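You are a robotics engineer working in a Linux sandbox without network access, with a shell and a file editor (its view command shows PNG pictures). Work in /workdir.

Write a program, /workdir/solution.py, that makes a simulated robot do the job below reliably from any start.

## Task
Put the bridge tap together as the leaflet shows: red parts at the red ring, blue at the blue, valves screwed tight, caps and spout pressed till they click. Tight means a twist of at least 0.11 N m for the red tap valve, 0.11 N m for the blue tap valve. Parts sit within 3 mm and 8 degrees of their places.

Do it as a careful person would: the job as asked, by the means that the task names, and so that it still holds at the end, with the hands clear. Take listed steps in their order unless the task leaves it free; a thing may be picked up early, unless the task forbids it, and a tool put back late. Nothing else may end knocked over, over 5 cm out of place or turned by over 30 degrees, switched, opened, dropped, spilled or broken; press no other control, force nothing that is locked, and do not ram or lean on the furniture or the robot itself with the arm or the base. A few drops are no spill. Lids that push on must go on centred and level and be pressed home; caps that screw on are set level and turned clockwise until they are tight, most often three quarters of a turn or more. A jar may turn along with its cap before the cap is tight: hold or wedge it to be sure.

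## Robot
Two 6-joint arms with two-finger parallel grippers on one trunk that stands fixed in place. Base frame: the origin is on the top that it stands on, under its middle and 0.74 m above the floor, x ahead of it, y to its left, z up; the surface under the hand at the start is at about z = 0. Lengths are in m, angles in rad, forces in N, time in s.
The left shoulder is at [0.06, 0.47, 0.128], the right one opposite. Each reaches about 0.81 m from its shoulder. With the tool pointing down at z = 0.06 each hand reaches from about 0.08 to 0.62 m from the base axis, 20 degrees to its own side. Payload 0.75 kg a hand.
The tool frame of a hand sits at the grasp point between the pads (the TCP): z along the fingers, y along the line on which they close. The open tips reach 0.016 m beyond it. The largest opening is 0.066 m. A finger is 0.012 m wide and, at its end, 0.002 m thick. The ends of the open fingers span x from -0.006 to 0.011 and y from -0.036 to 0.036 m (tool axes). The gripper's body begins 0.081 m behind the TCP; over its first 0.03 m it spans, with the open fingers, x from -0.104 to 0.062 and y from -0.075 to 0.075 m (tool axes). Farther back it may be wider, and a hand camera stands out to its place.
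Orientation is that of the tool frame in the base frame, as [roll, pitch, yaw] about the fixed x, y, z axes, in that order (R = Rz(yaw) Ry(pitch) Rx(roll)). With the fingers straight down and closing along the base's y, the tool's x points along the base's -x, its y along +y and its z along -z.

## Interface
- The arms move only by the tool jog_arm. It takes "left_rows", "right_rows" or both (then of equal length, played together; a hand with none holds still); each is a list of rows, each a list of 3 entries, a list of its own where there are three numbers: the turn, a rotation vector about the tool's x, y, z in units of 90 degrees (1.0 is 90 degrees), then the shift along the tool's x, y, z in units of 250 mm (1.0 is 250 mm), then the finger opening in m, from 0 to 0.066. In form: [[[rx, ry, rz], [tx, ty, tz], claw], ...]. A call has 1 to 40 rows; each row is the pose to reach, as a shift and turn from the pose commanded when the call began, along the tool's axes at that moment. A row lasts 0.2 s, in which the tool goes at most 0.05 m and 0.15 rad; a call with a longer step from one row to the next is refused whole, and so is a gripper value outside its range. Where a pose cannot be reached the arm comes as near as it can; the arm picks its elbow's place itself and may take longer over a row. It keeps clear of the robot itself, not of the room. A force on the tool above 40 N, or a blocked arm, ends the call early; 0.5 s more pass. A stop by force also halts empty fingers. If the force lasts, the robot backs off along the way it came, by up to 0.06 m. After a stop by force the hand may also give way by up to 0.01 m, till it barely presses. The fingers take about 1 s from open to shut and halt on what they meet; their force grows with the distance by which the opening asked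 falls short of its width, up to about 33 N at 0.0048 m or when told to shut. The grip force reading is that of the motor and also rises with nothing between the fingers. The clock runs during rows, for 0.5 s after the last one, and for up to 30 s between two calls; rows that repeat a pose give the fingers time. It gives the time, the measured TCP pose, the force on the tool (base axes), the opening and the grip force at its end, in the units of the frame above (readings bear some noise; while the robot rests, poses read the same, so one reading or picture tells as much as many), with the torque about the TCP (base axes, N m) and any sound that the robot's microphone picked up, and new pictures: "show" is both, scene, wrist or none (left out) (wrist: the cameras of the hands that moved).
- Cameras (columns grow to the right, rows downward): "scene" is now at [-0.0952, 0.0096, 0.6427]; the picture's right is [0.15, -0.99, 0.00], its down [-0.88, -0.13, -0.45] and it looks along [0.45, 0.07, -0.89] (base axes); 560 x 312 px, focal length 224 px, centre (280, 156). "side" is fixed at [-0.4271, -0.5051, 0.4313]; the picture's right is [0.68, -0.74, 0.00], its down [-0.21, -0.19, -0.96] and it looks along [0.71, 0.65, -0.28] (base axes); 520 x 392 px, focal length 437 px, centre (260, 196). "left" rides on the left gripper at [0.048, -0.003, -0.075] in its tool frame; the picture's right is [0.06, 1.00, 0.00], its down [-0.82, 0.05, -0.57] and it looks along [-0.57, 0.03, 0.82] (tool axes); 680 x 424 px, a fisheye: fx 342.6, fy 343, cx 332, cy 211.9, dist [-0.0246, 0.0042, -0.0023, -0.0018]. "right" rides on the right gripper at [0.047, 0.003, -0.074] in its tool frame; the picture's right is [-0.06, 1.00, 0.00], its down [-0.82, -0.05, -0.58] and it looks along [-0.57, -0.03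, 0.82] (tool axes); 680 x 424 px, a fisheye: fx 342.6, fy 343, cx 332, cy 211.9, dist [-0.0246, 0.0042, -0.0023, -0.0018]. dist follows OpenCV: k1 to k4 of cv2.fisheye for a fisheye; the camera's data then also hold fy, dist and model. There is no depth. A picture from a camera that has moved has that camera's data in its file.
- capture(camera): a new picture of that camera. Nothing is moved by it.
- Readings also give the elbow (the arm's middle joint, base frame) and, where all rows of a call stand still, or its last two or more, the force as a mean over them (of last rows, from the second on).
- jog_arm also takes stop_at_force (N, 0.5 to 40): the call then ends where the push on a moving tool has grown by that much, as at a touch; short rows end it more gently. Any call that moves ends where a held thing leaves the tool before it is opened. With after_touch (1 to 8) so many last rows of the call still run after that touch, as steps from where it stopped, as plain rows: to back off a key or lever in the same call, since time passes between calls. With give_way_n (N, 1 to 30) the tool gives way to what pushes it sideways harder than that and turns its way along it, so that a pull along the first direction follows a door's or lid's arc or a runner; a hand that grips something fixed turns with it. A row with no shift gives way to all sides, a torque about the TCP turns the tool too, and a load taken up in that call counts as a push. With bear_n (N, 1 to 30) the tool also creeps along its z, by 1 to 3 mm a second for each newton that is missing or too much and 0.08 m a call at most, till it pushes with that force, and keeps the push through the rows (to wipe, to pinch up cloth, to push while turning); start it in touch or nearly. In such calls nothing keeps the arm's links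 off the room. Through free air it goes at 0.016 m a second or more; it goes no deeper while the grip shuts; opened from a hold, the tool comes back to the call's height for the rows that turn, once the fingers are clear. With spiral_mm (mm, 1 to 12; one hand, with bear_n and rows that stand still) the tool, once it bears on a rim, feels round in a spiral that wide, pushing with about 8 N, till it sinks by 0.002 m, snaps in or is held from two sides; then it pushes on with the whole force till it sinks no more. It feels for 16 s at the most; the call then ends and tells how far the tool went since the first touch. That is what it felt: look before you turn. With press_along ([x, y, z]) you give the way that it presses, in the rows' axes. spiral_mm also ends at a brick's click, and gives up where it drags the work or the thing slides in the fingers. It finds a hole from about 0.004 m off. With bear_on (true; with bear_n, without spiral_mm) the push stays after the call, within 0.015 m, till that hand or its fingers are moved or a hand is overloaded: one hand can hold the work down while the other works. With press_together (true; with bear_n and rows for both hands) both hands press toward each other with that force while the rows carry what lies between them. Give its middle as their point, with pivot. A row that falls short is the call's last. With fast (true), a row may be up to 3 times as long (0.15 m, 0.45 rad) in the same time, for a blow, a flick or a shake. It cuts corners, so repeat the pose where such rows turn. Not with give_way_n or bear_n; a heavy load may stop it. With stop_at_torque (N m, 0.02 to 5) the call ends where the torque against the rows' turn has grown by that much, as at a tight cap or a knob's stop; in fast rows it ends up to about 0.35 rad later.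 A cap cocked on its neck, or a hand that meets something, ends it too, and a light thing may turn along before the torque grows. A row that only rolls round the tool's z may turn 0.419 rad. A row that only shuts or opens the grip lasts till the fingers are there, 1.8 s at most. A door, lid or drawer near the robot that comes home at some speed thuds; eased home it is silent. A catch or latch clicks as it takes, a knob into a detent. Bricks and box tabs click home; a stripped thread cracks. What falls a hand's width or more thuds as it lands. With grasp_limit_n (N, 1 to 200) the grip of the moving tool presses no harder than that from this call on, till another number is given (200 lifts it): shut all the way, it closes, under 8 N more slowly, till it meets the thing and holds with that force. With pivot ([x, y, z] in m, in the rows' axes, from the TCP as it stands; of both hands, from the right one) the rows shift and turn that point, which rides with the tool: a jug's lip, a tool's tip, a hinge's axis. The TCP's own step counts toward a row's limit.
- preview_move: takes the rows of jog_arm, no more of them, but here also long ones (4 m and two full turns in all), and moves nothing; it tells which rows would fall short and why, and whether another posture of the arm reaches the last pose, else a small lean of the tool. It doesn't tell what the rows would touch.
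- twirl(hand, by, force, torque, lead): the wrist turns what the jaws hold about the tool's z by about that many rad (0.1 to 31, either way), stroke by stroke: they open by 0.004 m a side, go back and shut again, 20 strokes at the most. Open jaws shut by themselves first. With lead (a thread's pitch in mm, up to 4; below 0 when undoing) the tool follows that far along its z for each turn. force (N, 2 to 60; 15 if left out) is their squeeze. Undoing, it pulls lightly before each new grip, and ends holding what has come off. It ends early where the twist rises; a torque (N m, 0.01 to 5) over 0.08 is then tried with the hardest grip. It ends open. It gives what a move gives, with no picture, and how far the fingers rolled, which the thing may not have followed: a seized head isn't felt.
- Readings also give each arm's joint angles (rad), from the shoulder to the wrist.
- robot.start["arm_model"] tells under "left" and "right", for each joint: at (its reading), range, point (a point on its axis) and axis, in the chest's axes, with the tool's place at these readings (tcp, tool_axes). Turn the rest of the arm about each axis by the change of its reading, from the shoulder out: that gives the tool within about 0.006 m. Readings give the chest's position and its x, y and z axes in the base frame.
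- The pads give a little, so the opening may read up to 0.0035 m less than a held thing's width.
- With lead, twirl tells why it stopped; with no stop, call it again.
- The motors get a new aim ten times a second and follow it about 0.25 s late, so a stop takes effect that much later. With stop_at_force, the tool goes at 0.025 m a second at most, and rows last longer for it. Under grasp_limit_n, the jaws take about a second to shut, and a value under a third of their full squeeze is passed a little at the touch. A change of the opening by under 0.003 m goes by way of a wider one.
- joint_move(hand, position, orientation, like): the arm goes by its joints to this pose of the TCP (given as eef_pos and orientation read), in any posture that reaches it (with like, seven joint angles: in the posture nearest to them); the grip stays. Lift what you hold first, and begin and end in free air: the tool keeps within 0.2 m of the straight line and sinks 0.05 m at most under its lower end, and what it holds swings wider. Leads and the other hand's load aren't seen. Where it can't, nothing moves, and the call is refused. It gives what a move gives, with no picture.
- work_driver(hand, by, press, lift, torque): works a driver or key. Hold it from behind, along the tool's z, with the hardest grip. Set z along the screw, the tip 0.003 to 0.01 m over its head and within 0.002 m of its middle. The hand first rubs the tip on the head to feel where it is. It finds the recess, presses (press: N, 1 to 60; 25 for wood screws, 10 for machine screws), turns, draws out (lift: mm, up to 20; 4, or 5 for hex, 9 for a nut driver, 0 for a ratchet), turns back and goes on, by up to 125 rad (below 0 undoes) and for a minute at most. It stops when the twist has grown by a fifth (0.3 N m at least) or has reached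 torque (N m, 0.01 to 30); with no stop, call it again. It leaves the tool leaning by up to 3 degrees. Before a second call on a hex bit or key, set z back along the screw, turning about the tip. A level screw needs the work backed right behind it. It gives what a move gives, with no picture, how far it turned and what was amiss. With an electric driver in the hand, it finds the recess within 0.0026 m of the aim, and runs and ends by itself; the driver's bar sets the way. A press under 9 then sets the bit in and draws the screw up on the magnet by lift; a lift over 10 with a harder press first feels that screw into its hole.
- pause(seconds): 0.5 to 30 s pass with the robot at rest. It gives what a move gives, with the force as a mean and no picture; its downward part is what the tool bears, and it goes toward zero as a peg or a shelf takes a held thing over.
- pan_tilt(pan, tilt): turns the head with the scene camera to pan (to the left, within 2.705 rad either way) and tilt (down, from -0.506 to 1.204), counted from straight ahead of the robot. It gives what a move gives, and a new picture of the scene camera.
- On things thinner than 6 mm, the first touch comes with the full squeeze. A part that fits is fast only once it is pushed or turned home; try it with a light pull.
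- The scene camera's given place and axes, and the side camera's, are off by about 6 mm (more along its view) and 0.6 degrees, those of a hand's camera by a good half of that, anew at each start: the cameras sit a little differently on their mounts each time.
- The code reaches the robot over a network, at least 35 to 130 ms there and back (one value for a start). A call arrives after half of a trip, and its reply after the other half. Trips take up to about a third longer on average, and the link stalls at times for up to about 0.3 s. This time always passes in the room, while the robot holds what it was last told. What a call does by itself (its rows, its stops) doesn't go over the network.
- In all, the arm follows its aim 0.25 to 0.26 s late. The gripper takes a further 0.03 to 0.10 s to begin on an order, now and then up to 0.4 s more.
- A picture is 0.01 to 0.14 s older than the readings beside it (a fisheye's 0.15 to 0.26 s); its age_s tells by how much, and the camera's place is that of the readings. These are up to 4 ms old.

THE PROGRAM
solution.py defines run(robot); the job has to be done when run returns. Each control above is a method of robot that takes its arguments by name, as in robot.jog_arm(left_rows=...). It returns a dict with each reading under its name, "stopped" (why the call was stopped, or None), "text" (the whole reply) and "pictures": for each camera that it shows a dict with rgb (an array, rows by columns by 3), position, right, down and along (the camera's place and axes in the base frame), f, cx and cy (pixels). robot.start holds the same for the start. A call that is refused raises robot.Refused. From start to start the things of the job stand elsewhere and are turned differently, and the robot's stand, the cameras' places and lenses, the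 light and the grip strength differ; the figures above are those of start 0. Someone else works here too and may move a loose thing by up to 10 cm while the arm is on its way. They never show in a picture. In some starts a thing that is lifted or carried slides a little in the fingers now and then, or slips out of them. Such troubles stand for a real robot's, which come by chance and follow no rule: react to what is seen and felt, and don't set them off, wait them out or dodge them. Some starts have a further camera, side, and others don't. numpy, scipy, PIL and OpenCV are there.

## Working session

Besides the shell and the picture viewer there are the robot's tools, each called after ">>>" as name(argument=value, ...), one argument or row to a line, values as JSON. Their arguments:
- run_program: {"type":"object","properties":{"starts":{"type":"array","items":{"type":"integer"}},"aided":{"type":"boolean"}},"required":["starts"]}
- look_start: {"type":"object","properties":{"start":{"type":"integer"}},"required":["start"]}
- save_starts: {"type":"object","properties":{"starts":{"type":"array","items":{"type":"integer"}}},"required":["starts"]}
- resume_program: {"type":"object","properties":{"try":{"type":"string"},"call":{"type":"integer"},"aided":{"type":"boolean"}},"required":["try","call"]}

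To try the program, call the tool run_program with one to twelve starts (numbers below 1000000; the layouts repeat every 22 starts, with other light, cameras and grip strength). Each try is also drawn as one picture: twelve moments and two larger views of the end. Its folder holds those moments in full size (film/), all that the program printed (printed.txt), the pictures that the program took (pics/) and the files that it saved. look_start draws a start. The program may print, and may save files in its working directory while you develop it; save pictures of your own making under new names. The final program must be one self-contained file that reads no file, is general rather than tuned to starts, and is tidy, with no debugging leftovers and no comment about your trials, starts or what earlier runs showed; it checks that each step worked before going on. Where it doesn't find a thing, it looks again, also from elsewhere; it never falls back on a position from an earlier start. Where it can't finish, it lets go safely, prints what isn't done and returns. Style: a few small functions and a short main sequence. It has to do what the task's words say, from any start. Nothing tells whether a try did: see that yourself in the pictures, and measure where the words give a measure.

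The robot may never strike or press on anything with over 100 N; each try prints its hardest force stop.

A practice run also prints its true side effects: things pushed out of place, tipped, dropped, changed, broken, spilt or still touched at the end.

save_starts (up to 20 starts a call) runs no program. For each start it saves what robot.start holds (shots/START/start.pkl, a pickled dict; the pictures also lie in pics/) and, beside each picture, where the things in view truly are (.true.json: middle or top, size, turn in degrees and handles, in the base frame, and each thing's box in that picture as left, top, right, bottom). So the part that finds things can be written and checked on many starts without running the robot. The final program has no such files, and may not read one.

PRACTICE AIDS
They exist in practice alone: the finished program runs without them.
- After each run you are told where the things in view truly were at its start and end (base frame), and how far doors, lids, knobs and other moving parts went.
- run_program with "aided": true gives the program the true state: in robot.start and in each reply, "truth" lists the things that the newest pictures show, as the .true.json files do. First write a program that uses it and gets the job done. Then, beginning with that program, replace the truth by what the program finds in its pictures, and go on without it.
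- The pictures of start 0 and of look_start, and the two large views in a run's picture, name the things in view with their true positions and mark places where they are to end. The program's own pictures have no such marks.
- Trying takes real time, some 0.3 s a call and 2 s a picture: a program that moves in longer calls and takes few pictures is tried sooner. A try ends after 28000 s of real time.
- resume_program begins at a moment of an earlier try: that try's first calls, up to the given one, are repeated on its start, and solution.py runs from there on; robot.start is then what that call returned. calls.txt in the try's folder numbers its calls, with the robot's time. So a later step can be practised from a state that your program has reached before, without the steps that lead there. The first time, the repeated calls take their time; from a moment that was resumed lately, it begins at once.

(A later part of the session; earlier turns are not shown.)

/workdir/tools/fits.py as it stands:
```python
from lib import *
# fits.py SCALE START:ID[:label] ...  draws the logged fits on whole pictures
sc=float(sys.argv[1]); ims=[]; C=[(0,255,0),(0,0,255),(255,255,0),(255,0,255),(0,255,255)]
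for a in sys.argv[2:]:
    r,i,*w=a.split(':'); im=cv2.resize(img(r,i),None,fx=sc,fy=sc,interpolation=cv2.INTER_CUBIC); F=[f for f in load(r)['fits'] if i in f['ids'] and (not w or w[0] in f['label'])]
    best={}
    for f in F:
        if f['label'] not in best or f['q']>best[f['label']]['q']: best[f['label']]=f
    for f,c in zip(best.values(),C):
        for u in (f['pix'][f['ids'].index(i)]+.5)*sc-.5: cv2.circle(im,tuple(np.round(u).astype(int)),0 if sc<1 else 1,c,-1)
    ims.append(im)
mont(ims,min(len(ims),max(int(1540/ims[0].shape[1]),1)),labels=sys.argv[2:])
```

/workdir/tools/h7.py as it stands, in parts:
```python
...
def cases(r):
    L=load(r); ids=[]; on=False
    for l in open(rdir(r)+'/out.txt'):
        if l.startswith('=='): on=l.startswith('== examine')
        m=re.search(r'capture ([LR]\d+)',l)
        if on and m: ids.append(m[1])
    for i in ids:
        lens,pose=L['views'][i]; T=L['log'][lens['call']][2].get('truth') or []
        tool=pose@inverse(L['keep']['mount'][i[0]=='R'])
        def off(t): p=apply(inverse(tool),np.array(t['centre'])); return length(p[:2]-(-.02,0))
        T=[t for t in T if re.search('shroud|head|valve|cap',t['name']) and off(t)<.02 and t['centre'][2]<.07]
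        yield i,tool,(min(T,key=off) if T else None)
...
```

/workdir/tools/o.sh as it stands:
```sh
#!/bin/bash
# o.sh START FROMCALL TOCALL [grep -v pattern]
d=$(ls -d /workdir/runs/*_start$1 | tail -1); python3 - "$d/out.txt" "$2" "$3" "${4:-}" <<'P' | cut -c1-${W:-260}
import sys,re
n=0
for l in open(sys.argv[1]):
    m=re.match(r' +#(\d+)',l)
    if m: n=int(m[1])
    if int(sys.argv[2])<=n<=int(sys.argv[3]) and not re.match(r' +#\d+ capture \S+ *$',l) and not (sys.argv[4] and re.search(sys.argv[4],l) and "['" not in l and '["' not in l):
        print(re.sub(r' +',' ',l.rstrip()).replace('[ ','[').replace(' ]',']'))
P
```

```bash
cd /workdir/tools; cat p2.py; W=200 ./o.sh 151 436 475 | head -90
```

```text
from lib import *
# per peck: estimated vs true vector from load to seat at the look; contact point
TN=dict(VALVE='tap valve',SHROUD='shroud',HEAD='head',CAP='index'); KK=dict(VALVE=VALVES,SHROUD=SHROUDS,HEAD=HEADS,CAP=CAPS)
def pecks(r):
    L=load(r); log=L['log']; F=L['fits']; out=[]
    for i,f in enumerate(F):
        if f['label'].startswith('see_body') and F[i-1]['label'].startswith('look_at_load') and F[i-1]['ids']==f['ids']:
            loads=[g for g in F if g['ids']==f['ids'] and g['label'].startswith('look_at')]; far=max(loads[1:],key=lambda g:g['q'],default=loads[0]); ld=far if far['q']>1.18*loads[0]['q'] else loads[0]
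            name=ld['label'].split()[1]; K=KK[name]; c=L['views'][f['ids'][0]][0]['call']; T=log[c][2].get('truth') or []; h='left' if f['ids'][0][0]=='L' else 'right'
            B=f['pose']; mid=apply(ld['pose'],K.shape.middle)
            tops=[origin(B@raised(p@K.seats[0],K.entry)) for p in POSTS.values()]; j=np.argmin([length(t-mid) for t in tops]); top=tops[j]
            tl=[t for t in T if TN[name] in t['name']]
            tb=[t for o in log[c::-1] for t in o[2].get('truth') or [] if 'body' in t['name']][0]
            tv=[t for t in T if 'tap valve' in t['name'] and length(np.array(t['centre'][:2])-top[:2])<.025]
            if not tl: continue
            tl=min(tl,key=lambda t:length(mid-t['centre']))
            tt=np.array(tv[0]['centre']) if tv and K is not VALVES else origin(on_table(*tb['centre'][:2],tb['yaw']*DEG)@list(POSTS.values())[j])
            n=c+1
            while n+1<len(log) and h+'_rows' in log[n+1][1]: n+=1
            P=np.array([log[k][2][h+'_eef_pos'] for k in range(c-1,n+1) if h+'_eef_pos' in log[k][2]]); move=P-P[0]
            dz=top[2]-ld['pose'][2,3]; k=np.argmax(move[:,2]<max(dz+.001,move[:,2].min()+.001))
            cam=f['cams'][0]; ey=unit(cam[:3,0]*(1,1,0)); ex=np.cross(UP,ey); A=np.array([ex,ey])
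            out.append(dict(id=f['ids'][0],call=c,name=name,err=A@((top-mid)-(tt-tl['centre']))*1e3,est=A@(move[k]-(top-mid))*1e3,depth=(move[:,2].min()-dz)*1e3,q=(ld['q'],f['q'],0),tilt=180-lean(cam)/DEG,zerr=(mid[2]-tl['centre'][2]-(top[2]-origin(raised(POSTS['red']@K.seats[0],K.entry))[2]))*1e3))
    return out
if __name__=='__main__':
    for p in pecks(sys.argv[1]):
        if int(sys.argv[2])<=p['call']<=int(sys.argv[3]): print(p['id'],p['name'],'vision err',p['err'].round(1),'z %.1f'%p['zerr'],'est miss',p['est'].round(1),'true',(p['est']+p['err']).round(1),'depth %.0f'%p['depth'],'q %.2f %.2f %.2f'%p['q'])
 #436 t1047 r 18 [52.9 -163.2 123.3] lag [-0.7 0.7 1.9] F [1.3 -8.4 -2.2] Tz 0.07 w66.0
 RECOG R18 R19 blue h12 cap [105.5 -175.3 10.] lean 87.8@149 yaw 148.0 q0.65 TRUE d[-1. 0.6 1.2] yaw -122.0 tilt 90 z -0.002 |CAP 87 q0.65 e4598 |CAP 1 q0.43 e2858 |CAP 1 q0.43 e2812 |CAP 94 q0.43 e19
 PLAN cost 5.6 right False cpu 2
== take_hold right cap [105.5 -175.3 10.] lean 87.8@149 yaw 148.0 grasp z17 az0 tilt60
 #438 t1059 r 30 [69.5 -151.1 65.8] lag [-1.5 3.7 3.8] F [-0.4 -3.8 2.8] Tz 0.02 w36.9
 fit take_hold CAP R20 q0.80 [104. -175.9 9.3] lean 87.9@149 yaw 147.9 chg [-1.5 -0.5 -0.7] [-0. -0.1 -0.1] TRUE d[-2.5 0.1 0.5] yaw -122.0 tilt 90 z -0.002
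 #440 t1061 r 5 [78.9 -159.9 41.4] lag [-0.7 1.3 2.2] F [-0.9 2.4 3.7] Tz -0.15 w36.9
 #441 t1062 r 6 [88.8 -167.3 17.5] lag [-0.8 -0.1 0.5] F [-1.3 2.1 4.6] Tz -0.13 w36.9
 #442 t1064 r 1 [90.2 -167.1 17.6] lag [0.6 0.1 0.5] F [-1. 2. 3.3] Tz -0.13 w17.4
 #443 t1066 r 7 [89.8 -166.1 42.] lag [0.1 1.2 1.8] F [-0.2 1.8 -6.1] Tz 0.09 w17.4
 fit look_at_load CAP R21 q0.51 [103.8 -175.2 32.4] lean 89.1@149 yaw 137.3 chg [0.8 -0.4 1.9] [-0.1 1.8 0.3] TRUE d[-2.6 -0.2 -1.6] yaw -120.0 tilt 90 z 0.022
 fit look_at_load CAP R21 q0.68 [104.2 -175.9 35.7] lean 96.7@148 yaw -25.8 chg [2.5 -0.2 0.6] [-0.1 9.4 1.6] TRUE d[-2.2 -0.8 0.8] yaw -120.0 tilt 90 z 0.022
== thread_on
== sight
 #445 t1074 r 29 [302.9 35.1 173.7] lag [1.3 -0.3 0.8] F [-6.9 -8.4 -0.2] Tz 0.3 w17.4
 fit look_at_load CAP R22 q0.65 [298.1 42.9 157.7] lean 0.7@152 yaw 118.4 chg [0.2 -0.1 -0.3] [0. 0.2 -0.3] TRUE d[-1.9 1. 1.3] yaw -76.0 tilt 7 z 0.155
 fit look_at_load CAP R22 q0.65 [298.3 42.7 157.7] lean 1.1@177 yaw 118.5 chg [0.3 -0. -0.6] [0.1 0.2 -0.9] TRUE d[-1.9 0.8 1.3] yaw -76.0 tilt 7 z 0.155
 fit see_body tap R22 q0.43 [240.6 70.9 0.8] lean 0.1@-55 yaw -32.2 chg [2.7 0.3 0.7] [0. -0.1 -0.5]
 #447 t1076 r 4 [307.3 24.3 172.7] lag [0. 0.5 1.] F [11.2 11.9 -3.3] Tz -0.16 w17.4
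 #448 t1078 r 4 [307.2 23. 170.4] lag [-0.2 -0.8 -0.3] F [8.4 9.1 -1.1] Tz 0.12 w17.4
 #449 t1079 r 4 [307.3 23.1 165.2] lag [-0.2 -0.8 -1.5] F [-2.8 -2.5 1.5] Tz -0.1 w17.4
 #450 t1080 r 4 [307.3 23.2 164.3] lag [-0.3 -0.7 0.6] F [-1.3 -1.9 2.9] Tz 0.03 w17.4
 #451 t1082 r 5 [307.4 23.2 161.3] lag [-0.1 -0.7 0.5] F [0.5 0.3 3.5] Tz 0.21 w17.4
 #452 t1084 r 5 [307.9 23.5 158.5] lag [0.4 -0.4 0.8] F [1.5 1.3 4.1] Tz 0.13 w17.4
 #453 t1085 r 5 [307.8 23.4 157.8] lag [0.3 -0.3 3.1] F [-0.2 -0.5 5.6] Tz 0.31 w17.4
 #454 t1086 r 4 [308.1 23.8 157.7] lag [0.6 0.2 6.] F [2.6 1.7 6.7] Tz 0.3 w17.4
 #455 t1088 r 4 [308.9 24. 157.9] lag [1.3 0.5 9.3] F [2.8 0. 8.3] Tz 0.29 w17.4
 #456 t1090 r 7 [310. 24.6 177.6] lag [2.6 1. 4.] F [3.6 2.6 -6.] Tz -0.22 w17.4
== sight
 #457 t1091 r 4 [302.3 36.5 174.2] lag [0.9 0.9 1.2] F [-9.2 -10. -0.4] Tz 0.17 w17.4
 fit look_at_load CAP R23 q0.52 [297.6 43.6 158.] lean 0.5@-173 yaw 118.5 chg [0.1 0. -0.2] [0.1 0. -0.4] TRUE d[-2.5 0.7 1.6] yaw -76.0 tilt 8 z 0.156
 fit look_at_load CAP R23 q0.59 [297.9 43.1 158.] lean 2.6@-159 yaw 118.8 chg [0.4 0.5 -0.7] [0.5 0.2 -2.5] TRUE d[-2.4 0.1 1.6] yaw -76.0 tilt 8 z 0.156
 fit see_body tap R23 q0.43 [239.9 71.6 1.] lean 0.0@102 yaw -32.0 chg [4. 0.4 1.1] [0. 0. -0.3]
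 #459 t1093 r 4 [308.2 25. 173.8] lag [1.6 -0. 1.6] F [10.6 11.9 -4.2] Tz -0.28 w17.4
 #460 t1095 r 4 [305.6 22.8 172.] lag [0.9 -1.5 0.9] F [12.5 11.6 -3.2] Tz 0.32 w17.4
 #461 t1096 r 4 [305.4 24. 167.3] lag [0.6 -0.3 0.2] F [1.1 -0.3 3.8] Tz 0.25 w17.4
 #462 t1098 r 5 [304.7 23.8 162.7] lag [-0.1 -0.6 -1.4] F [0.7 -0.3 3.3] Tz 0.3 w17.4
 #463 t1099 r 5 [304.3 23.8 160.2] lag [-0.4 -0.5 -0.9] F [2.3 0.5 4.4] Tz 0.31 w17.4
 #464 t1101 r 4 [304.7 24.1 157.9] lag [-0.1 -0.2 -0.2] F [3.6 2.4 4.8] Tz 0.29 w17.4
 #465 t1102 r 5 [304.7 24.7 157.6] lag [-0. 0.5 2.5] F [-0.5 0.2 6.] Tz 0.2 w17.4
 #466 t1104 r 4 [304.5 24.9 157.4] lag [-0.2 0.8 5.4] F [2.8 2.3 7.1] Tz 0.26 w17.4
 #467 t1105 r 4 [304.9 25.9 157.1] lag [0.1 1.9 8.2] F [1. 1. 9.5] Tz -0.03 w17.4
 #468 t1107 r 7 [304.5 23.8 174.7] lag [-0.2 -0.5 0.6] F [0.5 0.3 -7.8] Tz -0.33 w17.4
== sight
 #469 t1108 r 4 [301.5 34.5 174.] lag [0.2 -1.2 1.] F [-7.9 -9.4 -0.1] Tz 0.27 w17.4
 fit look_at_load CAP R24 q0.60 [296.8 41.7 157.9] lean 0.5@156 yaw 118.5 chg [-0.1 0.1 -0.] [0. 0.3 -0.1] TRUE d[-2.3 -0.2 1.5] yaw -77.0 tilt 7 z 0.155
 fit look_at_load CAP R24 q0.59 [296.8 41.7 157.9] lean 1.2@175 yaw 118.6 chg [-0.1 0.2 0.] [0.1 0.6 -0.8] TRUE d[-2.3 -0.2 1.5] yaw -77.0 tilt 7 z 0.155
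 fit see_body tap R24 q0.37 [240.4 70.9 1.] lean 0.0@-150 yaw -32.1 chg [3.1 0.5 1.1] [-0. -0. -0.4]
 #471 t1110 r 4 [308.1 24.4 175.2] lag [1. 0.1 3.3] F [10.3 10.7 -3.6] Tz -0.3 w17.4
 #472 t1112 r 4 [307.3 20.6 170.8] lag [-0.3 -1.2 -0.1] F [7.3 6.9 -4.1] Tz 0.1 w17.4
 #473 t1113 r 4 [307.6 21.1 164.8] lag [-0.1 -0.8 -2.2] F [-2.2 -1.3 3.4] Tz 0.01 w17.4
 #474 t1114 r 4 [307.8 21. 163.2] lag [0.1 -0.9 -0.8] F [-1.9 -1.7 2.8] Tz 0.08 w17.4
 #475 t1116 r 4 [307.9 21.3 160.5] lag [0.2 -0.6 -0.4] F [1.2 0.9 2.7] Tz 0.23 w17.4
```

```bash
cd /workdir/tools; python3 fits.py 1 151:R22 151:R26 151:R42 151:R54 && echo ok
```

```text
ok
```

View /workdir/v/a.png

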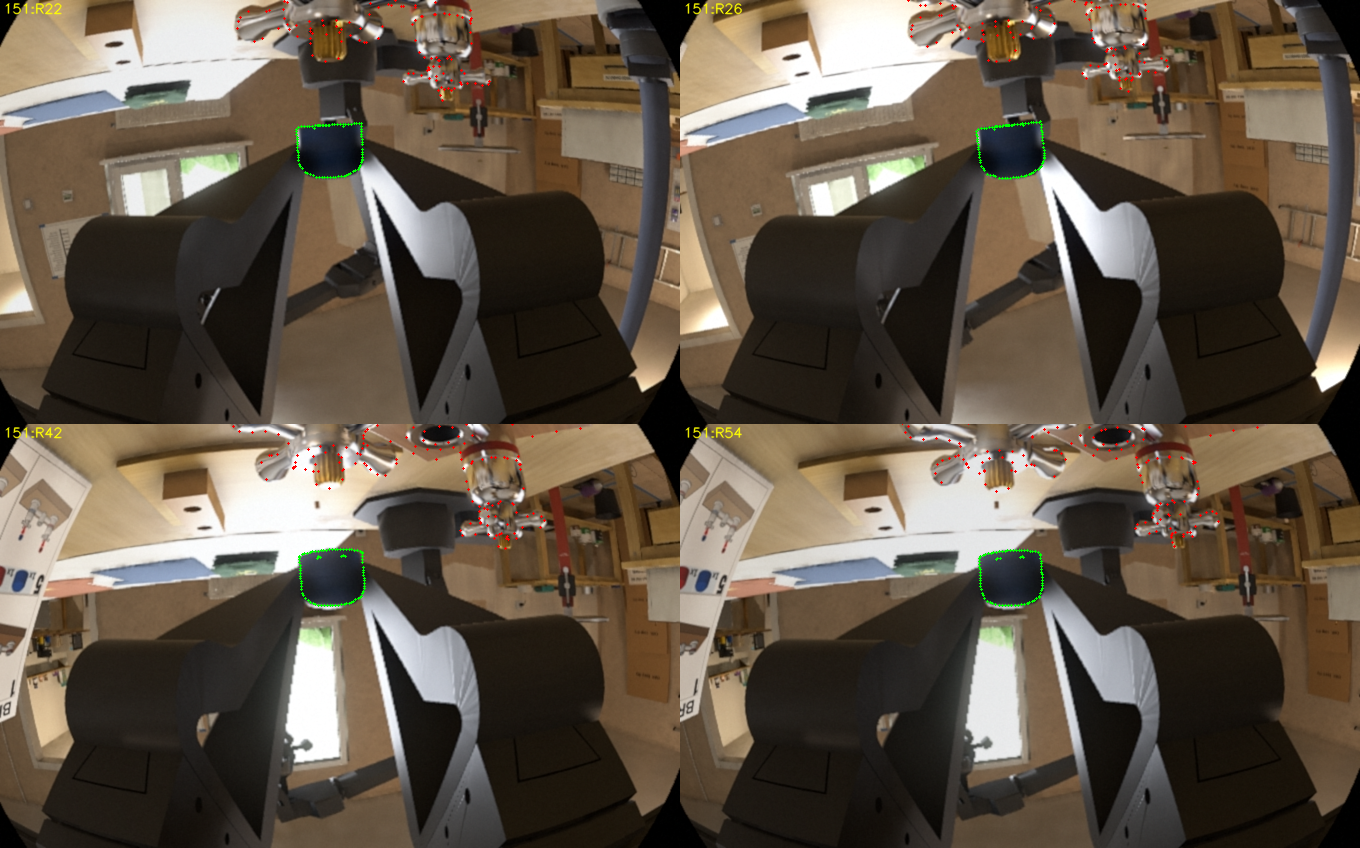

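```bash
cd /workdir; for f in runs/02[4-9]*/out.txt runs/03*/out.txt; do awk -v f=$f '/== take_hold/{ if (t!="") print f, t, n; t=""; n=0; tl=$NF; sub("tilt","",tl); if (tl+0>=30 && $4!="spout") t=$3" "$4" "$(NF-1)" "$NF } /^== sight/{n++} END{ if (t!="") print f,t,n}' $f; done | sed 's/runs\///; s/\/out.txt//'; echo; for f in runs/03[2367]*/out.txt; do awk -v f=$f '/== take_hold/{ if (n>2) print f, t, n; n=0; t=$3" "$4" "$(NF-1)" "$NF } /^== sight/{n++} END{ if (n>2) print f,t,n}' $f; done | sed 's/runs\///; s/\/out.txt//'
```

```text
027_start75 left shroud az-15 tilt30 0
027_start81 left valve az0 tilt80 0
028_start80 left cap az-60 tilt30 1
028_start80 left cap az-75 tilt40 1
028_start85 right cap az0 tilt140 0
028_start85 right cap az0 tilt50 17
028_start85 left cap az-75 tilt30 1
029_start90 left valve az-60 tilt30 1
029_start90 left shroud az-150 tilt40 1
029_start92 right cap az-225 tilt30 18
029_start93 left valve az-180 tilt30 1
029_start93 left shroud az-165 tilt30 1
029_start94 left valve az-15 tilt30 2
029_start95 right cap az90 tilt30 1
030_start100 right cap az-45 tilt40 1
030_start101 left valve az-75 tilt30 1
030_start101 left shroud az-45 tilt30 1
030_start101 right cap az60 tilt30 1
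030_start116 left valve az-150 tilt30 1
030_start116 right shroud az-255 tilt30 1
030_start116 right cap az60 tilt30 1
030_start98 left valve az15 tilt30 1
030_start98 left shroud az-225 tilt30 0
030_start98 left shroud az-60 tilt30 5
030_start99 right cap az-30 tilt30 2
030_start99 left cap az-60 tilt40 1
032_start102 left cap az-60 tilt30 1
032_start102 left cap az-75 tilt40 3
032_start103 left valve az0 tilt80 4
032_start107 right cap az0 tilt140 0
032_start107 right cap az0 tilt50 1
032_start107 left cap az-60 tilt30 1
032_start108 left shroud az-75 tilt30 2
032_start109 left valve az0 tilt30 1
032_start109 left shroud az-165 tilt30 1
032_start88 left cap az-105 tilt30 3
032_start89 left valve az-30 tilt30 1
032_start89 left shroud az-30 tilt30 1
032_start91 right cap az60 tilt40 1
032_start97 left shroud az0 tilt30 1
032_start98 left valve az-45 tilt30 1
032_start98 left shroud az-225 tilt30 1
033_start100 right cap az-45 tilt40 1
033_start105 left cap az-60 tilt30 0
033_start105 left cap az90 tilt30 1
033_start110 left valve az15 tilt90 0
033_start110 left valve az15 tilt120 0
033_start110 left valve az15 tilt60 4
033_start110 left cap az-105 tilt30 1
033_start131 left valve az0 tilt30 1
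033_start131 left shroud az-15 tilt30 1
033_start97 left shroud az0 tilt30 1
033_start98 left valve az-120 tilt30 1
033_start98 left shroud az-225 tilt30 2
036_start133 left valve az-30 tilt30 1
036_start133 left shroud az-45 tilt30 3
036_start134 left valve az-30 tilt30 1
036_start134 left shroud az-150 tilt40 14
036_start134 right shroud az60 tilt30 1
036_start135 right cap az45 tilt30 1
036_start136 right cap az-225 tilt30 1
036_start137 left valve az-60 tilt30 2
036_start137 left shroud az-165 tilt30 3
036_start138 left valve az-150 tilt30 1
036_start138 right cap az60 tilt30 1
036_start139 right cap az90 tilt30 1
036_start140 left valve az-30 tilt30 1
036_start141 left shroud az0 tilt30 2
036_start142 left valve az15 tilt30 1
036_start142 left shroud az-225 tilt30 2
037_start143 right cap az-30 tilt30 0
037_start143 left cap az-60 tilt40 7
037_start144 right cap az-45 tilt40 1
037_start145 left valve az-75 tilt30 1
037_start145 left shroud az-45 tilt30 0
037_start145 left shroud az0 tilt30 1
037_start145 right cap az60 tilt30 1
037_start146 left cap az-60 tilt30 1
037_start146 left cap az-75 tilt40 2
037_start147 left valve az0 tilt80 2
037_start149 left cap az-60 tilt30 1
037_start151 right cap az0 tilt120 0
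037_start151 right cap az0 tilt60 14
037_start151 right cap az0 tilt60 13
037_start151 left cap az-60 tilt30 1
037_start153 left valve az0 tilt30 1
037_start153 left shroud az-105 tilt30 2

032_start102 left cap az-75 tilt40 3
032_start103 left valve az0 tilt80 4
032_start105 left shroud az-60 tilt20 7
032_start105 left cap az-60 tilt20 5
032_start105 left cap az-90 tilt20 3
032_start88 left cross az-90 tilt10 5
032_start88 left cap az-105 tilt30 3
032_start89 left cross az-90 tilt10 3
033_start110 left valve az15 tilt60 4
033_start110 left shroud az-75 tilt20 3
033_start127 left cross az0 tilt0 3
036_start132 left cap az-105 tilt20 8
036_start133 left shroud az-45 tilt30 3
036_start133 right cap az90 tilt20 3
036_start134 left shroud az-150 tilt40 14
036_start134 left cross az0 tilt10 3
036_start137 left shroud az-165 tilt30 3
036_start138 left cross az90 tilt0 7
036_start141 left shroud az-225 tilt20 5
037_start143 left cap az-60 tilt40 7
037_start147 left cap az-90 tilt20 5
037_start148 left cross az90 tilt20 3
037_start148 left cross az0 tilt10 4
037_start151 left cross az-90 tilt10 5
037_start151 right cap az0 tilt60 14
037_start151 right cap az0 tilt60 13
```

```bash
cd /workdir/tools; python3 p2.py 143 388 474 | cut -c1-220; python3 p2.py 147 387 452;  python3 p2.py 148 308 414; for r in 024 028 030 032 033 036; do python3 sm.py $r | grep -A1 -E "start(41|63|85|107|129|37|59|81|103)$" | cut -c1-400; done
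```

```text
L58 CAP vision err [-0.5 -0.2] z 1.9 est miss [-1.2  1.8] true [-1.7  1.6] depth -0 q 0.82 0.42 0.00
L59 CAP vision err [0.7 0.1] z 0.9 est miss [-3.9 -1.5] true [-3.2 -1.4] depth -1 q 0.73 0.44 0.00
L60 CAP vision err [-0.9  0.3] z 0.7 est miss [-0.6 -0.7] true [-1.5 -0.4] depth -3 q 0.70 0.43 0.00
L61 CAP vision err [ 0.3 -0.5] z 0.9 est miss [-4.2  0.7] true [-3.9  0.2] depth -1 q 0.71 0.44 0.00
L62 CAP vision err [0.2 0.6] z 0.7 est miss [-2.3  2.7] true [-2.1  3.3] depth -1 q 0.76 0.42 0.00
L63 CAP vision err [0.1 0.2] z 0.9 est miss [-1.8 -1.6] true [-1.7 -1.4] depth -1 q 0.80 0.42 0.00
L64 CAP vision err [ 0.4 -0.5] z 1.1 est miss [1.5 0.1] true [ 1.9 -0.4] depth -11 q 0.77 0.43 0.00
L61 CAP vision err [-0.4  0.3] z 0.9 est miss [-1.5 -0.1] true [-1.9  0.2] depth -3 q 0.82 0.46 0.00
L62 CAP vision err [-0.4 -1. ] z 0.4 est miss [-1.9 -1.3] true [-2.3 -2.3] depth -2 q 0.83 0.49 0.00
L63 CAP vision err [-0.3 -0.8] z 1.1 est miss [-0.1  2.2] true [-0.4  1.4] depth -3 q 0.84 0.51 0.00
L64 CAP vision err [-0.7 -1.3] z 0.9 est miss [-3.7  1.9] true [-4.4  0.6] depth -1 q 0.86 0.50 0.00
L65 CAP vision err [-0.5 -0.8] z 0.7 est miss [ 1.8 -1.4] true [ 1.3 -2.2] depth -8 q 0.77 0.47 0.00
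L40 HEAD vision err [-0.3  1. ] z 1.6 est miss [-2.   0.5] true [-2.3  1.5] depth 0 q 0.41 0.41 0.00
L41 HEAD vision err [-0.4  0.9] z 1.0 est miss [-0.3 -3.4] true [-0.7 -2.5] depth 0 q 0.45 0.51 0.00
L42 HEAD vision err [-0.6  1.3] z 1.1 est miss [ 0.9 -4.9] true [ 0.3 -3.6] depth -27 q 0.47 0.53 0.00
L47 HEAD vision err [-2.   0.5] z 3.6 est miss [-0.2 -0.8] true [-2.2 -0.3] depth 2 q 0.44 0.52 0.00
L48 HEAD vision err [-2.2  0.4] z 3.7 est miss [-1.4  2.7] true [-3.6  3.1] depth 2 q 0.43 0.48 0.00
L49 HEAD vision err [-1.6  1.3] z 3.3 est miss [-2.1  0.1] true [-3.6  1.4] depth 3 q 0.42 0.53 0.00
L50 HEAD vision err [-1.9  0.1] z 3.0 est miss [ 1.6 -0.5] true [-0.4 -0.3] depth -28 q 0.43 0.54 0.00
## 028_start85
 | bva@6 SURVEYeeeeeeeeeee <WARN Mean of empty slice. ['__get__', 'tints', 'median', '_ureduce', '_median', 'mean', '_mean', '_showwarnmsg', '<lambda>']>  <WARN invalid value encountered in divide ['__get__', 'tints', 'median', '_ureduce', '_median', 'mean', '_mean', '_showwarnmsg', '<lambda>']> Tpsm | rva@167 Tpsm | bsh@243 Tpm | rsh@274 Tpm | bhe@303 Tpm | rhe@333 Tpm | bca@362 TDOWNeT{#391  the
## 032_start103
 | bva@6 SURVEYeeeeeeeeeeeeTpsm | rva@163 Tppppsm | bsh@268 Tpm | rsh@299 Tpm | bhe@329 Tpm | rhe@358 Tppm | bca@396 Tpm | rca@421 Tpm | msp@446 TpwwwmADJTm | bhe@503 m | rhe@507 m <The tap is together.>  <cpu 178> 
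--
## 032_start107
 | bva@6 SURVEYeeeeeeeeeeTpsmsm | rva@180 Tpsm | bsh@264 Tpm | rsh@295 Tpm | bhe@325 Tpm | rhe@354 Tpm | bca@384 TDOWNeTpm | rca@429 Tpm | msp@454 TpwwwmADJTm | bhe@512 m | rhe@516 m <The tap is together.>  <cpu 191> 
```

```bash
cd /workdir/tools; python3 sm.py 036 | grep -A1 -E "start(134|132|138)$" | cut -c1-400; python3 p2.py 134 200 420 | cut -c1-220;  python3 p2.py 132 340 520 | cut -c1-220; python3 p2.py 138 280 420 | cut -c1-220
```

```text
## 036_start132
 | bva@6 SURVEYeeeeeeeeeTpsm | rva@156 Tpsm | bsh@227 T <shroud is no longer where it was.> SURVEYe | bsh@237 Tpm | rsh@268 Tppm | bhe@312 Tpm | rhe@341 Tpm | bca@369 Tpm | rca@393 Tppppppppm | msp@479 TpwwwmADJTm | bhe@540 m | rhe@544 m <The tap is together.>  <cpu 208> 
--
## 036_start134
 | bva@6 SURVEYeeeeeeeeeTpsm | rva@157 Tpsm | bsh@229 Tpppppppppppppp <shroud does not go on.> DOWNeSURVEY | bsh@408 Tpm | rsh@438 Tpm | bhe@469 TDOWNeTpm | rhe@521 TpppmADJTm | bca@590 Tpm | rca@613 Tppm | msp@647 Tpwwwm | bhe@692 m | rhe@696 m <The tap is together.>  <cpu 246> 
--
## 036_start138
 | bva@6 SURVEYeeeeeeeeTpsm | rva@149 Tpsm | bsh@238 Tpm | rsh@270 Tpm | bhe@301 TDOWNeTppm | rhe@362 Tpppppppm | bca@456 Tpm | rca@480 Tpm | msp@504 Tpwwwm | bhe@548 m | rhe@552 m <The tap is together.>  <cpu 178> 
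L30 SHROUD vision err [-0.2 -0.9] z 1.8 est miss [-0.7 -0. ] true [-0.9 -0.9] depth 1 q 0.55 0.36 0.00
L31 SHROUD vision err [-0.6 -0.5] z 1.2 est miss [0.4 0.5] true [-0.2  0. ] depth 2 q 0.58 0.41 0.00
L32 SHROUD vision err [-0.9 -1.2] z 0.8 est miss [0.1 0.3] true [-0.7 -0.8] depth 1 q 0.59 0.42 0.00
L33 SHROUD vision err [ 0.2 -0.5] z 1.6 est miss [0.9 0.3] true [ 1.1 -0.2] depth 1 q 0.58 0.39 0.00
L34 SHROUD vision err [-0.5 -1.3] z 1.5 est miss [1.3 0.1] true [ 0.8 -1.2] depth 1 q 0.59 0.37 0.00
L35 SHROUD vision err [-0.6 -0.9] z 1.4 est miss [ 1. -0.] true [ 0.4 -0.9] depth 1 q 0.61 0.40 0.00
L36 SHROUD vision err [ 0.1 -0.8] z 1.7 est miss [-1.   0.4] true [-0.8 -0.3] depth 1 q 0.61 0.44 0.00
L37 SHROUD vision err [0.6 0.1] z 1.4 est miss [0.1 1.5] true [0.8 1.6] depth 2 q 0.61 0.41 0.00
L38 SHROUD vision err [ 0.  -0.7] z 1.4 est miss [1.  0.2] true [ 1.  -0.4] depth 1 q 0.60 0.41 0.00
L39 SHROUD vision err [ 0.3 -0.7] z 2.1 est miss [0.6 0.4] true [ 1.  -0.3] depth 2 q 0.61 0.42 0.00
L40 SHROUD vision err [ 0.3 -0.7] z 1.1 est miss [-1.1  1.8] true [-0.9  1.1] depth 1 q 0.61 0.41 0.00
L41 SHROUD vision err [0.6 0. ] z 1.0 est miss [ 0.5 -0.3] true [ 1.1 -0.3] depth 1 q 0.60 0.47 0.00
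L42 SHROUD vision err [ 1.2 -0.6] z 1.2 est miss [0.  0.1] true [ 1.3 -0.5] depth 2 q 0.60 0.37 0.00
L43 SHROUD vision err [ 1.1 -1.1] z 1.3 est miss [126.  113.3] true [127.  112.2] depth -125 q 0.61 0.41 0.00
R21 SHROUD vision err [-0.4  0.4] z 2.7 est miss [-0.1  0.1] true [-0.5  0.5] depth -31 q 0.66 0.60 0.00
L52 HEAD vision err [-1.   0.2] z 3.2 est miss [ 1.2 -0.1] true [0.1 0. ] depth -28 q 0.49 0.51 0.00
R18 CAP vision err [ 1.6 -0.3] z -0.4 est miss [0.2 0.5] true [1.8 0.2] depth -9 q 0.80 0.48 0.00
L57 CAP vision err [-1.4  0.7] z 2.7 est miss [-1.7  2.5] true [-3.1  3.2] depth 1 q 0.63 0.49 0.00
L58 CAP vision err [-1.3  0.7] z 2.5 est miss [-4.7  1. ] true [-6.   1.8] depth 1 q 0.65 0.44 0.00
L59 CAP vision err [-1.9  0.2] z 3.0 est miss [-1.8 -0.1] true [-3.6  0.1] depth 1 q 0.65 0.48 0.00
L60 CAP vision err [-2.2  0.7] z 3.4 est miss [-2.8  4.1] true [-5.   4.8] depth 1 q 0.70 0.50 0.00
L61 CAP vision err [-2.6  0.5] z 4.3 est miss [0.7 3. ] true [-1.8  3.5] depth 2 q 0.69 0.49 0.00
L62 CAP vision err [-1.9  0.6] z 3.6 est miss [0.2 6.1] true [-1.7  6.7] depth 2 q 0.70 0.46 0.00
L63 CAP vision err [-2.3  0.5] z 3.4 est miss [-4.9  4.1] true [-7.2  4.6] depth 1 q 0.70 0.48 0.00
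L64 CAP vision err [-2.4  1.1] z 3.3 est miss [1.2 0.4] true [-1.2  1.4] depth -6 q 0.69 0.47 0.00
L33 SHROUD vision err [-1.2  0.2] z 3.5 est miss [ 0.5 -0.7] true [-0.7 -0.5] depth -27 q 0.73 0.59 0.00
R25 HEAD vision err [-0.3  0.3] z 2.5 est miss [ 1.6 -1.7] true [ 1.2 -1.3] depth 2 q 0.47 0.56 0.00
R26 HEAD vision err [0.1 0. ] z 2.8 est miss [0.4 0.5] true [0.5 0.5] depth -34 q 0.51 0.58 0.00
L40 HEAD vision err [ 0.1 -0.8] z 1.6 est miss [-0.3  0. ] true [-0.2 -0.8] depth -20 q 0.47 0.55 0.00
L41 HEAD vision err [ 1.2 -0.2] z 1.7 est miss [ 2.5 -0.9] true [ 3.7 -1.2] depth 2 q 0.47 0.58 0.00
L42 HEAD vision err [0.4 0.3] z 2.2 est miss [ 0.5 -3.6] true [ 0.8 -3.3] depth 1 q 0.50 0.54 0.00
L43 HEAD vision err [ 0.4 -0. ] z 2.2 est miss [1.6 2.3] true [2.  2.2] depth 1 q 0.48 0.54 0.00
L44 HEAD vision err [-0.3 -0.3] z 1.5 est miss [ 3.7 -3.4] true [ 3.4 -3.7] depth 1 q 0.52 0.58 0.00
```

```bash
cd /workdir/tools; W=200 ./o.sh 134 236 272 | grep -v "q0.[0-3]" | head -60; python3 fits.py 1 134:L31 134:L38
```

```text
 #236 t598 l 13 [226.2 384.9 104.4] lag [1.8 -0.6 0.2] F [0.9 -1.4 -6.6] Tz 0.1 w36.7
 fit look_at_load SHROUD L29 q0.64 [221.7 380.1 81.3] lean 1.1@64 yaw 1.2 chg [1. -0.1 -0.1] [-0.1 -1. 0.3] TRUE d[-0.1 -0.8 3.3] yaw 17.0 tilt 0 z 0.078
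 fit look_at_load SHROUD L29 q0.63 [221.7 380.1 81.3] lean 1.2@63 yaw 1.3 chg [1. -0.1 -0.1] [-0.2 -1.2 0.2] TRUE d[-0.1 -0.7 3.3] yaw 17.0 tilt 0 z 0.078
== thread_on
== sight
 #238 t605 l 29 [349.7 -106.3 178.5] lag [-2. 0.2 0.3] F [-1.6 5. 1.9] Tz -0.01 w36.7
 fit look_at_load SHROUD L30 q0.55 [351.7 -111.9 155.] lean 0.5@175 yaw 79.1 chg [0.1 0. -0.1] [-0.1 -0.1 0.3] TRUE d[4.8 1.2 2.] yaw 95.0 tilt 1 z 0.153
 fit look_at_load SHROUD L30 q0.57 [352. -112. 155.] lean 1.2@-177 yaw 78.9 chg [0.1 0.1 -0.] [-0.5 -0.2 0.9] TRUE d[4.9 1.1 2.] yaw 95.0 tilt 1 z 0.153
 #240 t607 l 4 [343. -92.4 171.4] lag [-4.7 1.3 -5.2] F [10.8 -19. 0.7] Tz -0.08 w36.7
 #241 t609 l 8 [344.3 -91.8 148.] lag [-3.5 1.9 -3.5] F [-0.3 -0.7 3.3] Tz -0.03 w36.7
 #242 t610 l 4 [345.1 -91.9 142.5] lag [-2.7 1.9 -5.] F [-3.2 6.4 2.6] Tz -0.05 w36.7
 #243 t612 l 5 [346.6 -92.5 141.] lag [-1.3 1.4 -3.5] F [-6. 10.6 -0.2] Tz 0.02 w36.7
 #244 t613 l 5 [347.3 -93.7 141.1] lag [-0.5 0. -0.4] F [0.4 -0.6 5.2] Tz -0.03 w36.7
 #245 t615 l 5 [347.6 -93.8 141.1] lag [-0.3 -0.1 2.6] F [-2.2 2.1 7.4] Tz -0.07 w36.7
 #246 t616 l 4 [347.8 -93.8 141.] lag [0. -0.2 5.5] F [0.2 -0.8 12.7] Tz -0.05 w36.7
 #247 t618 l 6 [348.7 -94.5 156.] lag [0.9 -1.1 1.6] F [4.2 -7.4 -4.9] Tz 0.02 w36.7
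== sight
 ROUTE gap 0.6 at 0/21, ends 0.6 14.0
 #248 t622 l 10 [350.1 -105.5 174.1] lag [-1.8 1.4 -4.3] F [-9.6 15.8 -3.7] Tz 0.02 w36.7
 fit look_at_load SHROUD L31 q0.58 [352.2 -110.9 150.3] lean 0.7@-91 yaw 79.3 chg [0.1 0. -0.] [-0.1 0.3 0.1] TRUE d[4.4 1. 1.3] yaw 95.0 tilt 1 z 0.148
 fit look_at_load SHROUD L31 q0.58 [352.3 -110.9 150.3] lean 0.9@-105 yaw 79.2 chg [0.1 0. 0.] [-0.2 0.3 0.3] TRUE d[4.4 1. 1.3] yaw 95.0 tilt 1 z 0.148
 fit see_body tap L31 q0.41 [281.4 -65.5 0.2] lean 0.0@-103 yaw -25.4 chg [-2. -1.5 0.2] [-0. -0. 0.]
 #250 t624 l 4 [343.5 -92.6 171.2] lag [-4.2 1.4 -5.3] F [11.5 -18.6 0.6] Tz -0.09 w36.7
 #251 t626 l 8 [344.2 -92.2 147.8] lag [-4.6 2.2 -3.7] F [-0.8 -0.1 3.9] Tz -0.04 w36.7
 #252 t627 l 4 [346.5 -91.6 142.3] lag [-2.3 2.9 -5.3] F [-6.3 8.4 0.2] Tz -0.05 w36.7
 #253 t628 l 4 [347.7 -93.9 141.7] lag [-1.1 0.7 -2.9] F [-3.6 5.8 3.] Tz -0.07 w36.7
 #254 t630 l 4 [348.3 -94.6 142.1] lag [-0.6 -0.2 0.6] F [-2.1 2.5 3.8] Tz -0.05 w36.7
 #255 t632 l 5 [349. -95.7 142.] lag [0.2 -1.5 3.5] F [-0.2 0.4 6.1] Tz -0.07 w36.7
 #256 t633 l 4 [349.3 -96.4 142.1] lag [0.6 -2.3 6.7] F [-0.3 0.1 7.6] Tz -0.1 w36.7
 #257 t634 l 4 [349.9 -97.6 142.] lag [1.3 -3.6 9.6] F [2.1 -3.3 10.1] Tz -0.09 w36.7
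 #258 t636 l 6 [349. -96.2 155.2] lag [0.2 -2. 0.8] F [2.8 -4.5 -6.8] Tz 0.05 w36.7
== sight
 ROUTE gap 0.9 at 0/21, ends 0.9 14.0
 #259 t640 l 10 [348.4 -105.2 174.8] lag [-3.4 1.6 -3.4] F [-9.3 15.3 -3.9] Tz 0.05 w36.7
 fit look_at_load SHROUD L32 q0.59 [350.6 -111. 151.] lean 0.5@-129 yaw 79.3 chg [-0. -0. 0.1] [-0.1 0.1 0.2] TRUE d[4.6 1. 1.] yaw 95.0 tilt 1 z 0.149
 fit look_at_load SHROUD L32 q0.58 [350.7 -111. 151.] lean 0.6@-159 yaw 79.2 chg [-0. -0. 0.1] [-0.2 -0.1 0.4] TRUE d[4.7 1. 1.] yaw 95.0 tilt 1 z 0.149
 fit see_body tap L32 q0.42 [281.1 -66. 0.3] lean 0.0@-96 yaw -25.3 chg [-2.5 -1.3 0.3] [0. -0. 0.1]
 #261 t642 l 4 [343.3 -93.4 171.9] lag [-4.3 1.1 -4.7] F [11.2 -18.6 1.] Tz -0.07 w36.7
 #262 t644 l 8 [342.9 -92.7 145.4] lag [-5.6 2. -6.3] F [-0.1 1. 2.8] Tz -0.1 w36.7
 #263 t646 l 4 [346.2 -92.2 141.5] lag [-2.3 2.6 -6.2] F [-8.5 13.1 -1.9] Tz -0.01 w36.7
 #264 t647 l 5 [347.2 -94.1 143.5] lag [-1.4 0.7 -1.2] F [-6.8 11. -0.6] Tz -0.02 w36.7
 #265 t648 l 4 [348.3 -95. 142.2] lag [-0.2 -0.3 0.5] F [1.3 -2.1 4.3] Tz -0.03 w36.7
 #266 t650 l 4 [348.9 -95.7 141.8] lag [0.5 -1.2 3.2] F [0.3 -1.6 5.1] Tz -0.06 w36.7
 #267 t651 l 4 [349.3 -96.8 142.2] lag [1. -2.4 6.6] F [1.4 -2.3 7.3] Tz -0.07 w36.7
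 #268 t653 l 4 [349.7 -97.3 142.1] lag [1.3 -3. 9.5] F [-1.9 3.1 6.5] Tz -0.04 w36.7
 #269 t654 l 5 [349.8 -97.3 141.9] lag [1.5 -3.1 12.4] F [1. -1.9 9.8] Tz -0.05 w36.7
 #270 t656 l 7 [349.2 -96.7 158.3] lag [0.7 -2.2 3.8] F [5.4 -8.2 -3.8] Tz 0.0 w36.7
== sight
 ROUTE gap 0.7 at 0/21, ends 0.7 14.0
 #271 t660 l 10 [349.4 -105.9 175.5] lag [-2.5 0.7 -2.8] F [-7.3 11.5 -1.2] Tz 0.06 w36.7
 fit look_at_load SHROUD L33 q0.58 [351.5 -111.2 151.7] lean 0.1@158 yaw 79.2 chg [0. -0. -0.1] [-0. -0.1 -0.] TRUE d[4.6 0.9 1.7] yaw 95.0 tilt 1 z 0.15
 fit look_at_load SHROUD L33 q0.59 [351.5 -111.2 151.7] lean 0.2@142 yaw 79.3 chg [0. 0. -0.1] [-0.1 -0.2 -0.1] TRUE d[4.6 0.9 1.7] yaw 95.0 tilt 1 z 0.15
```

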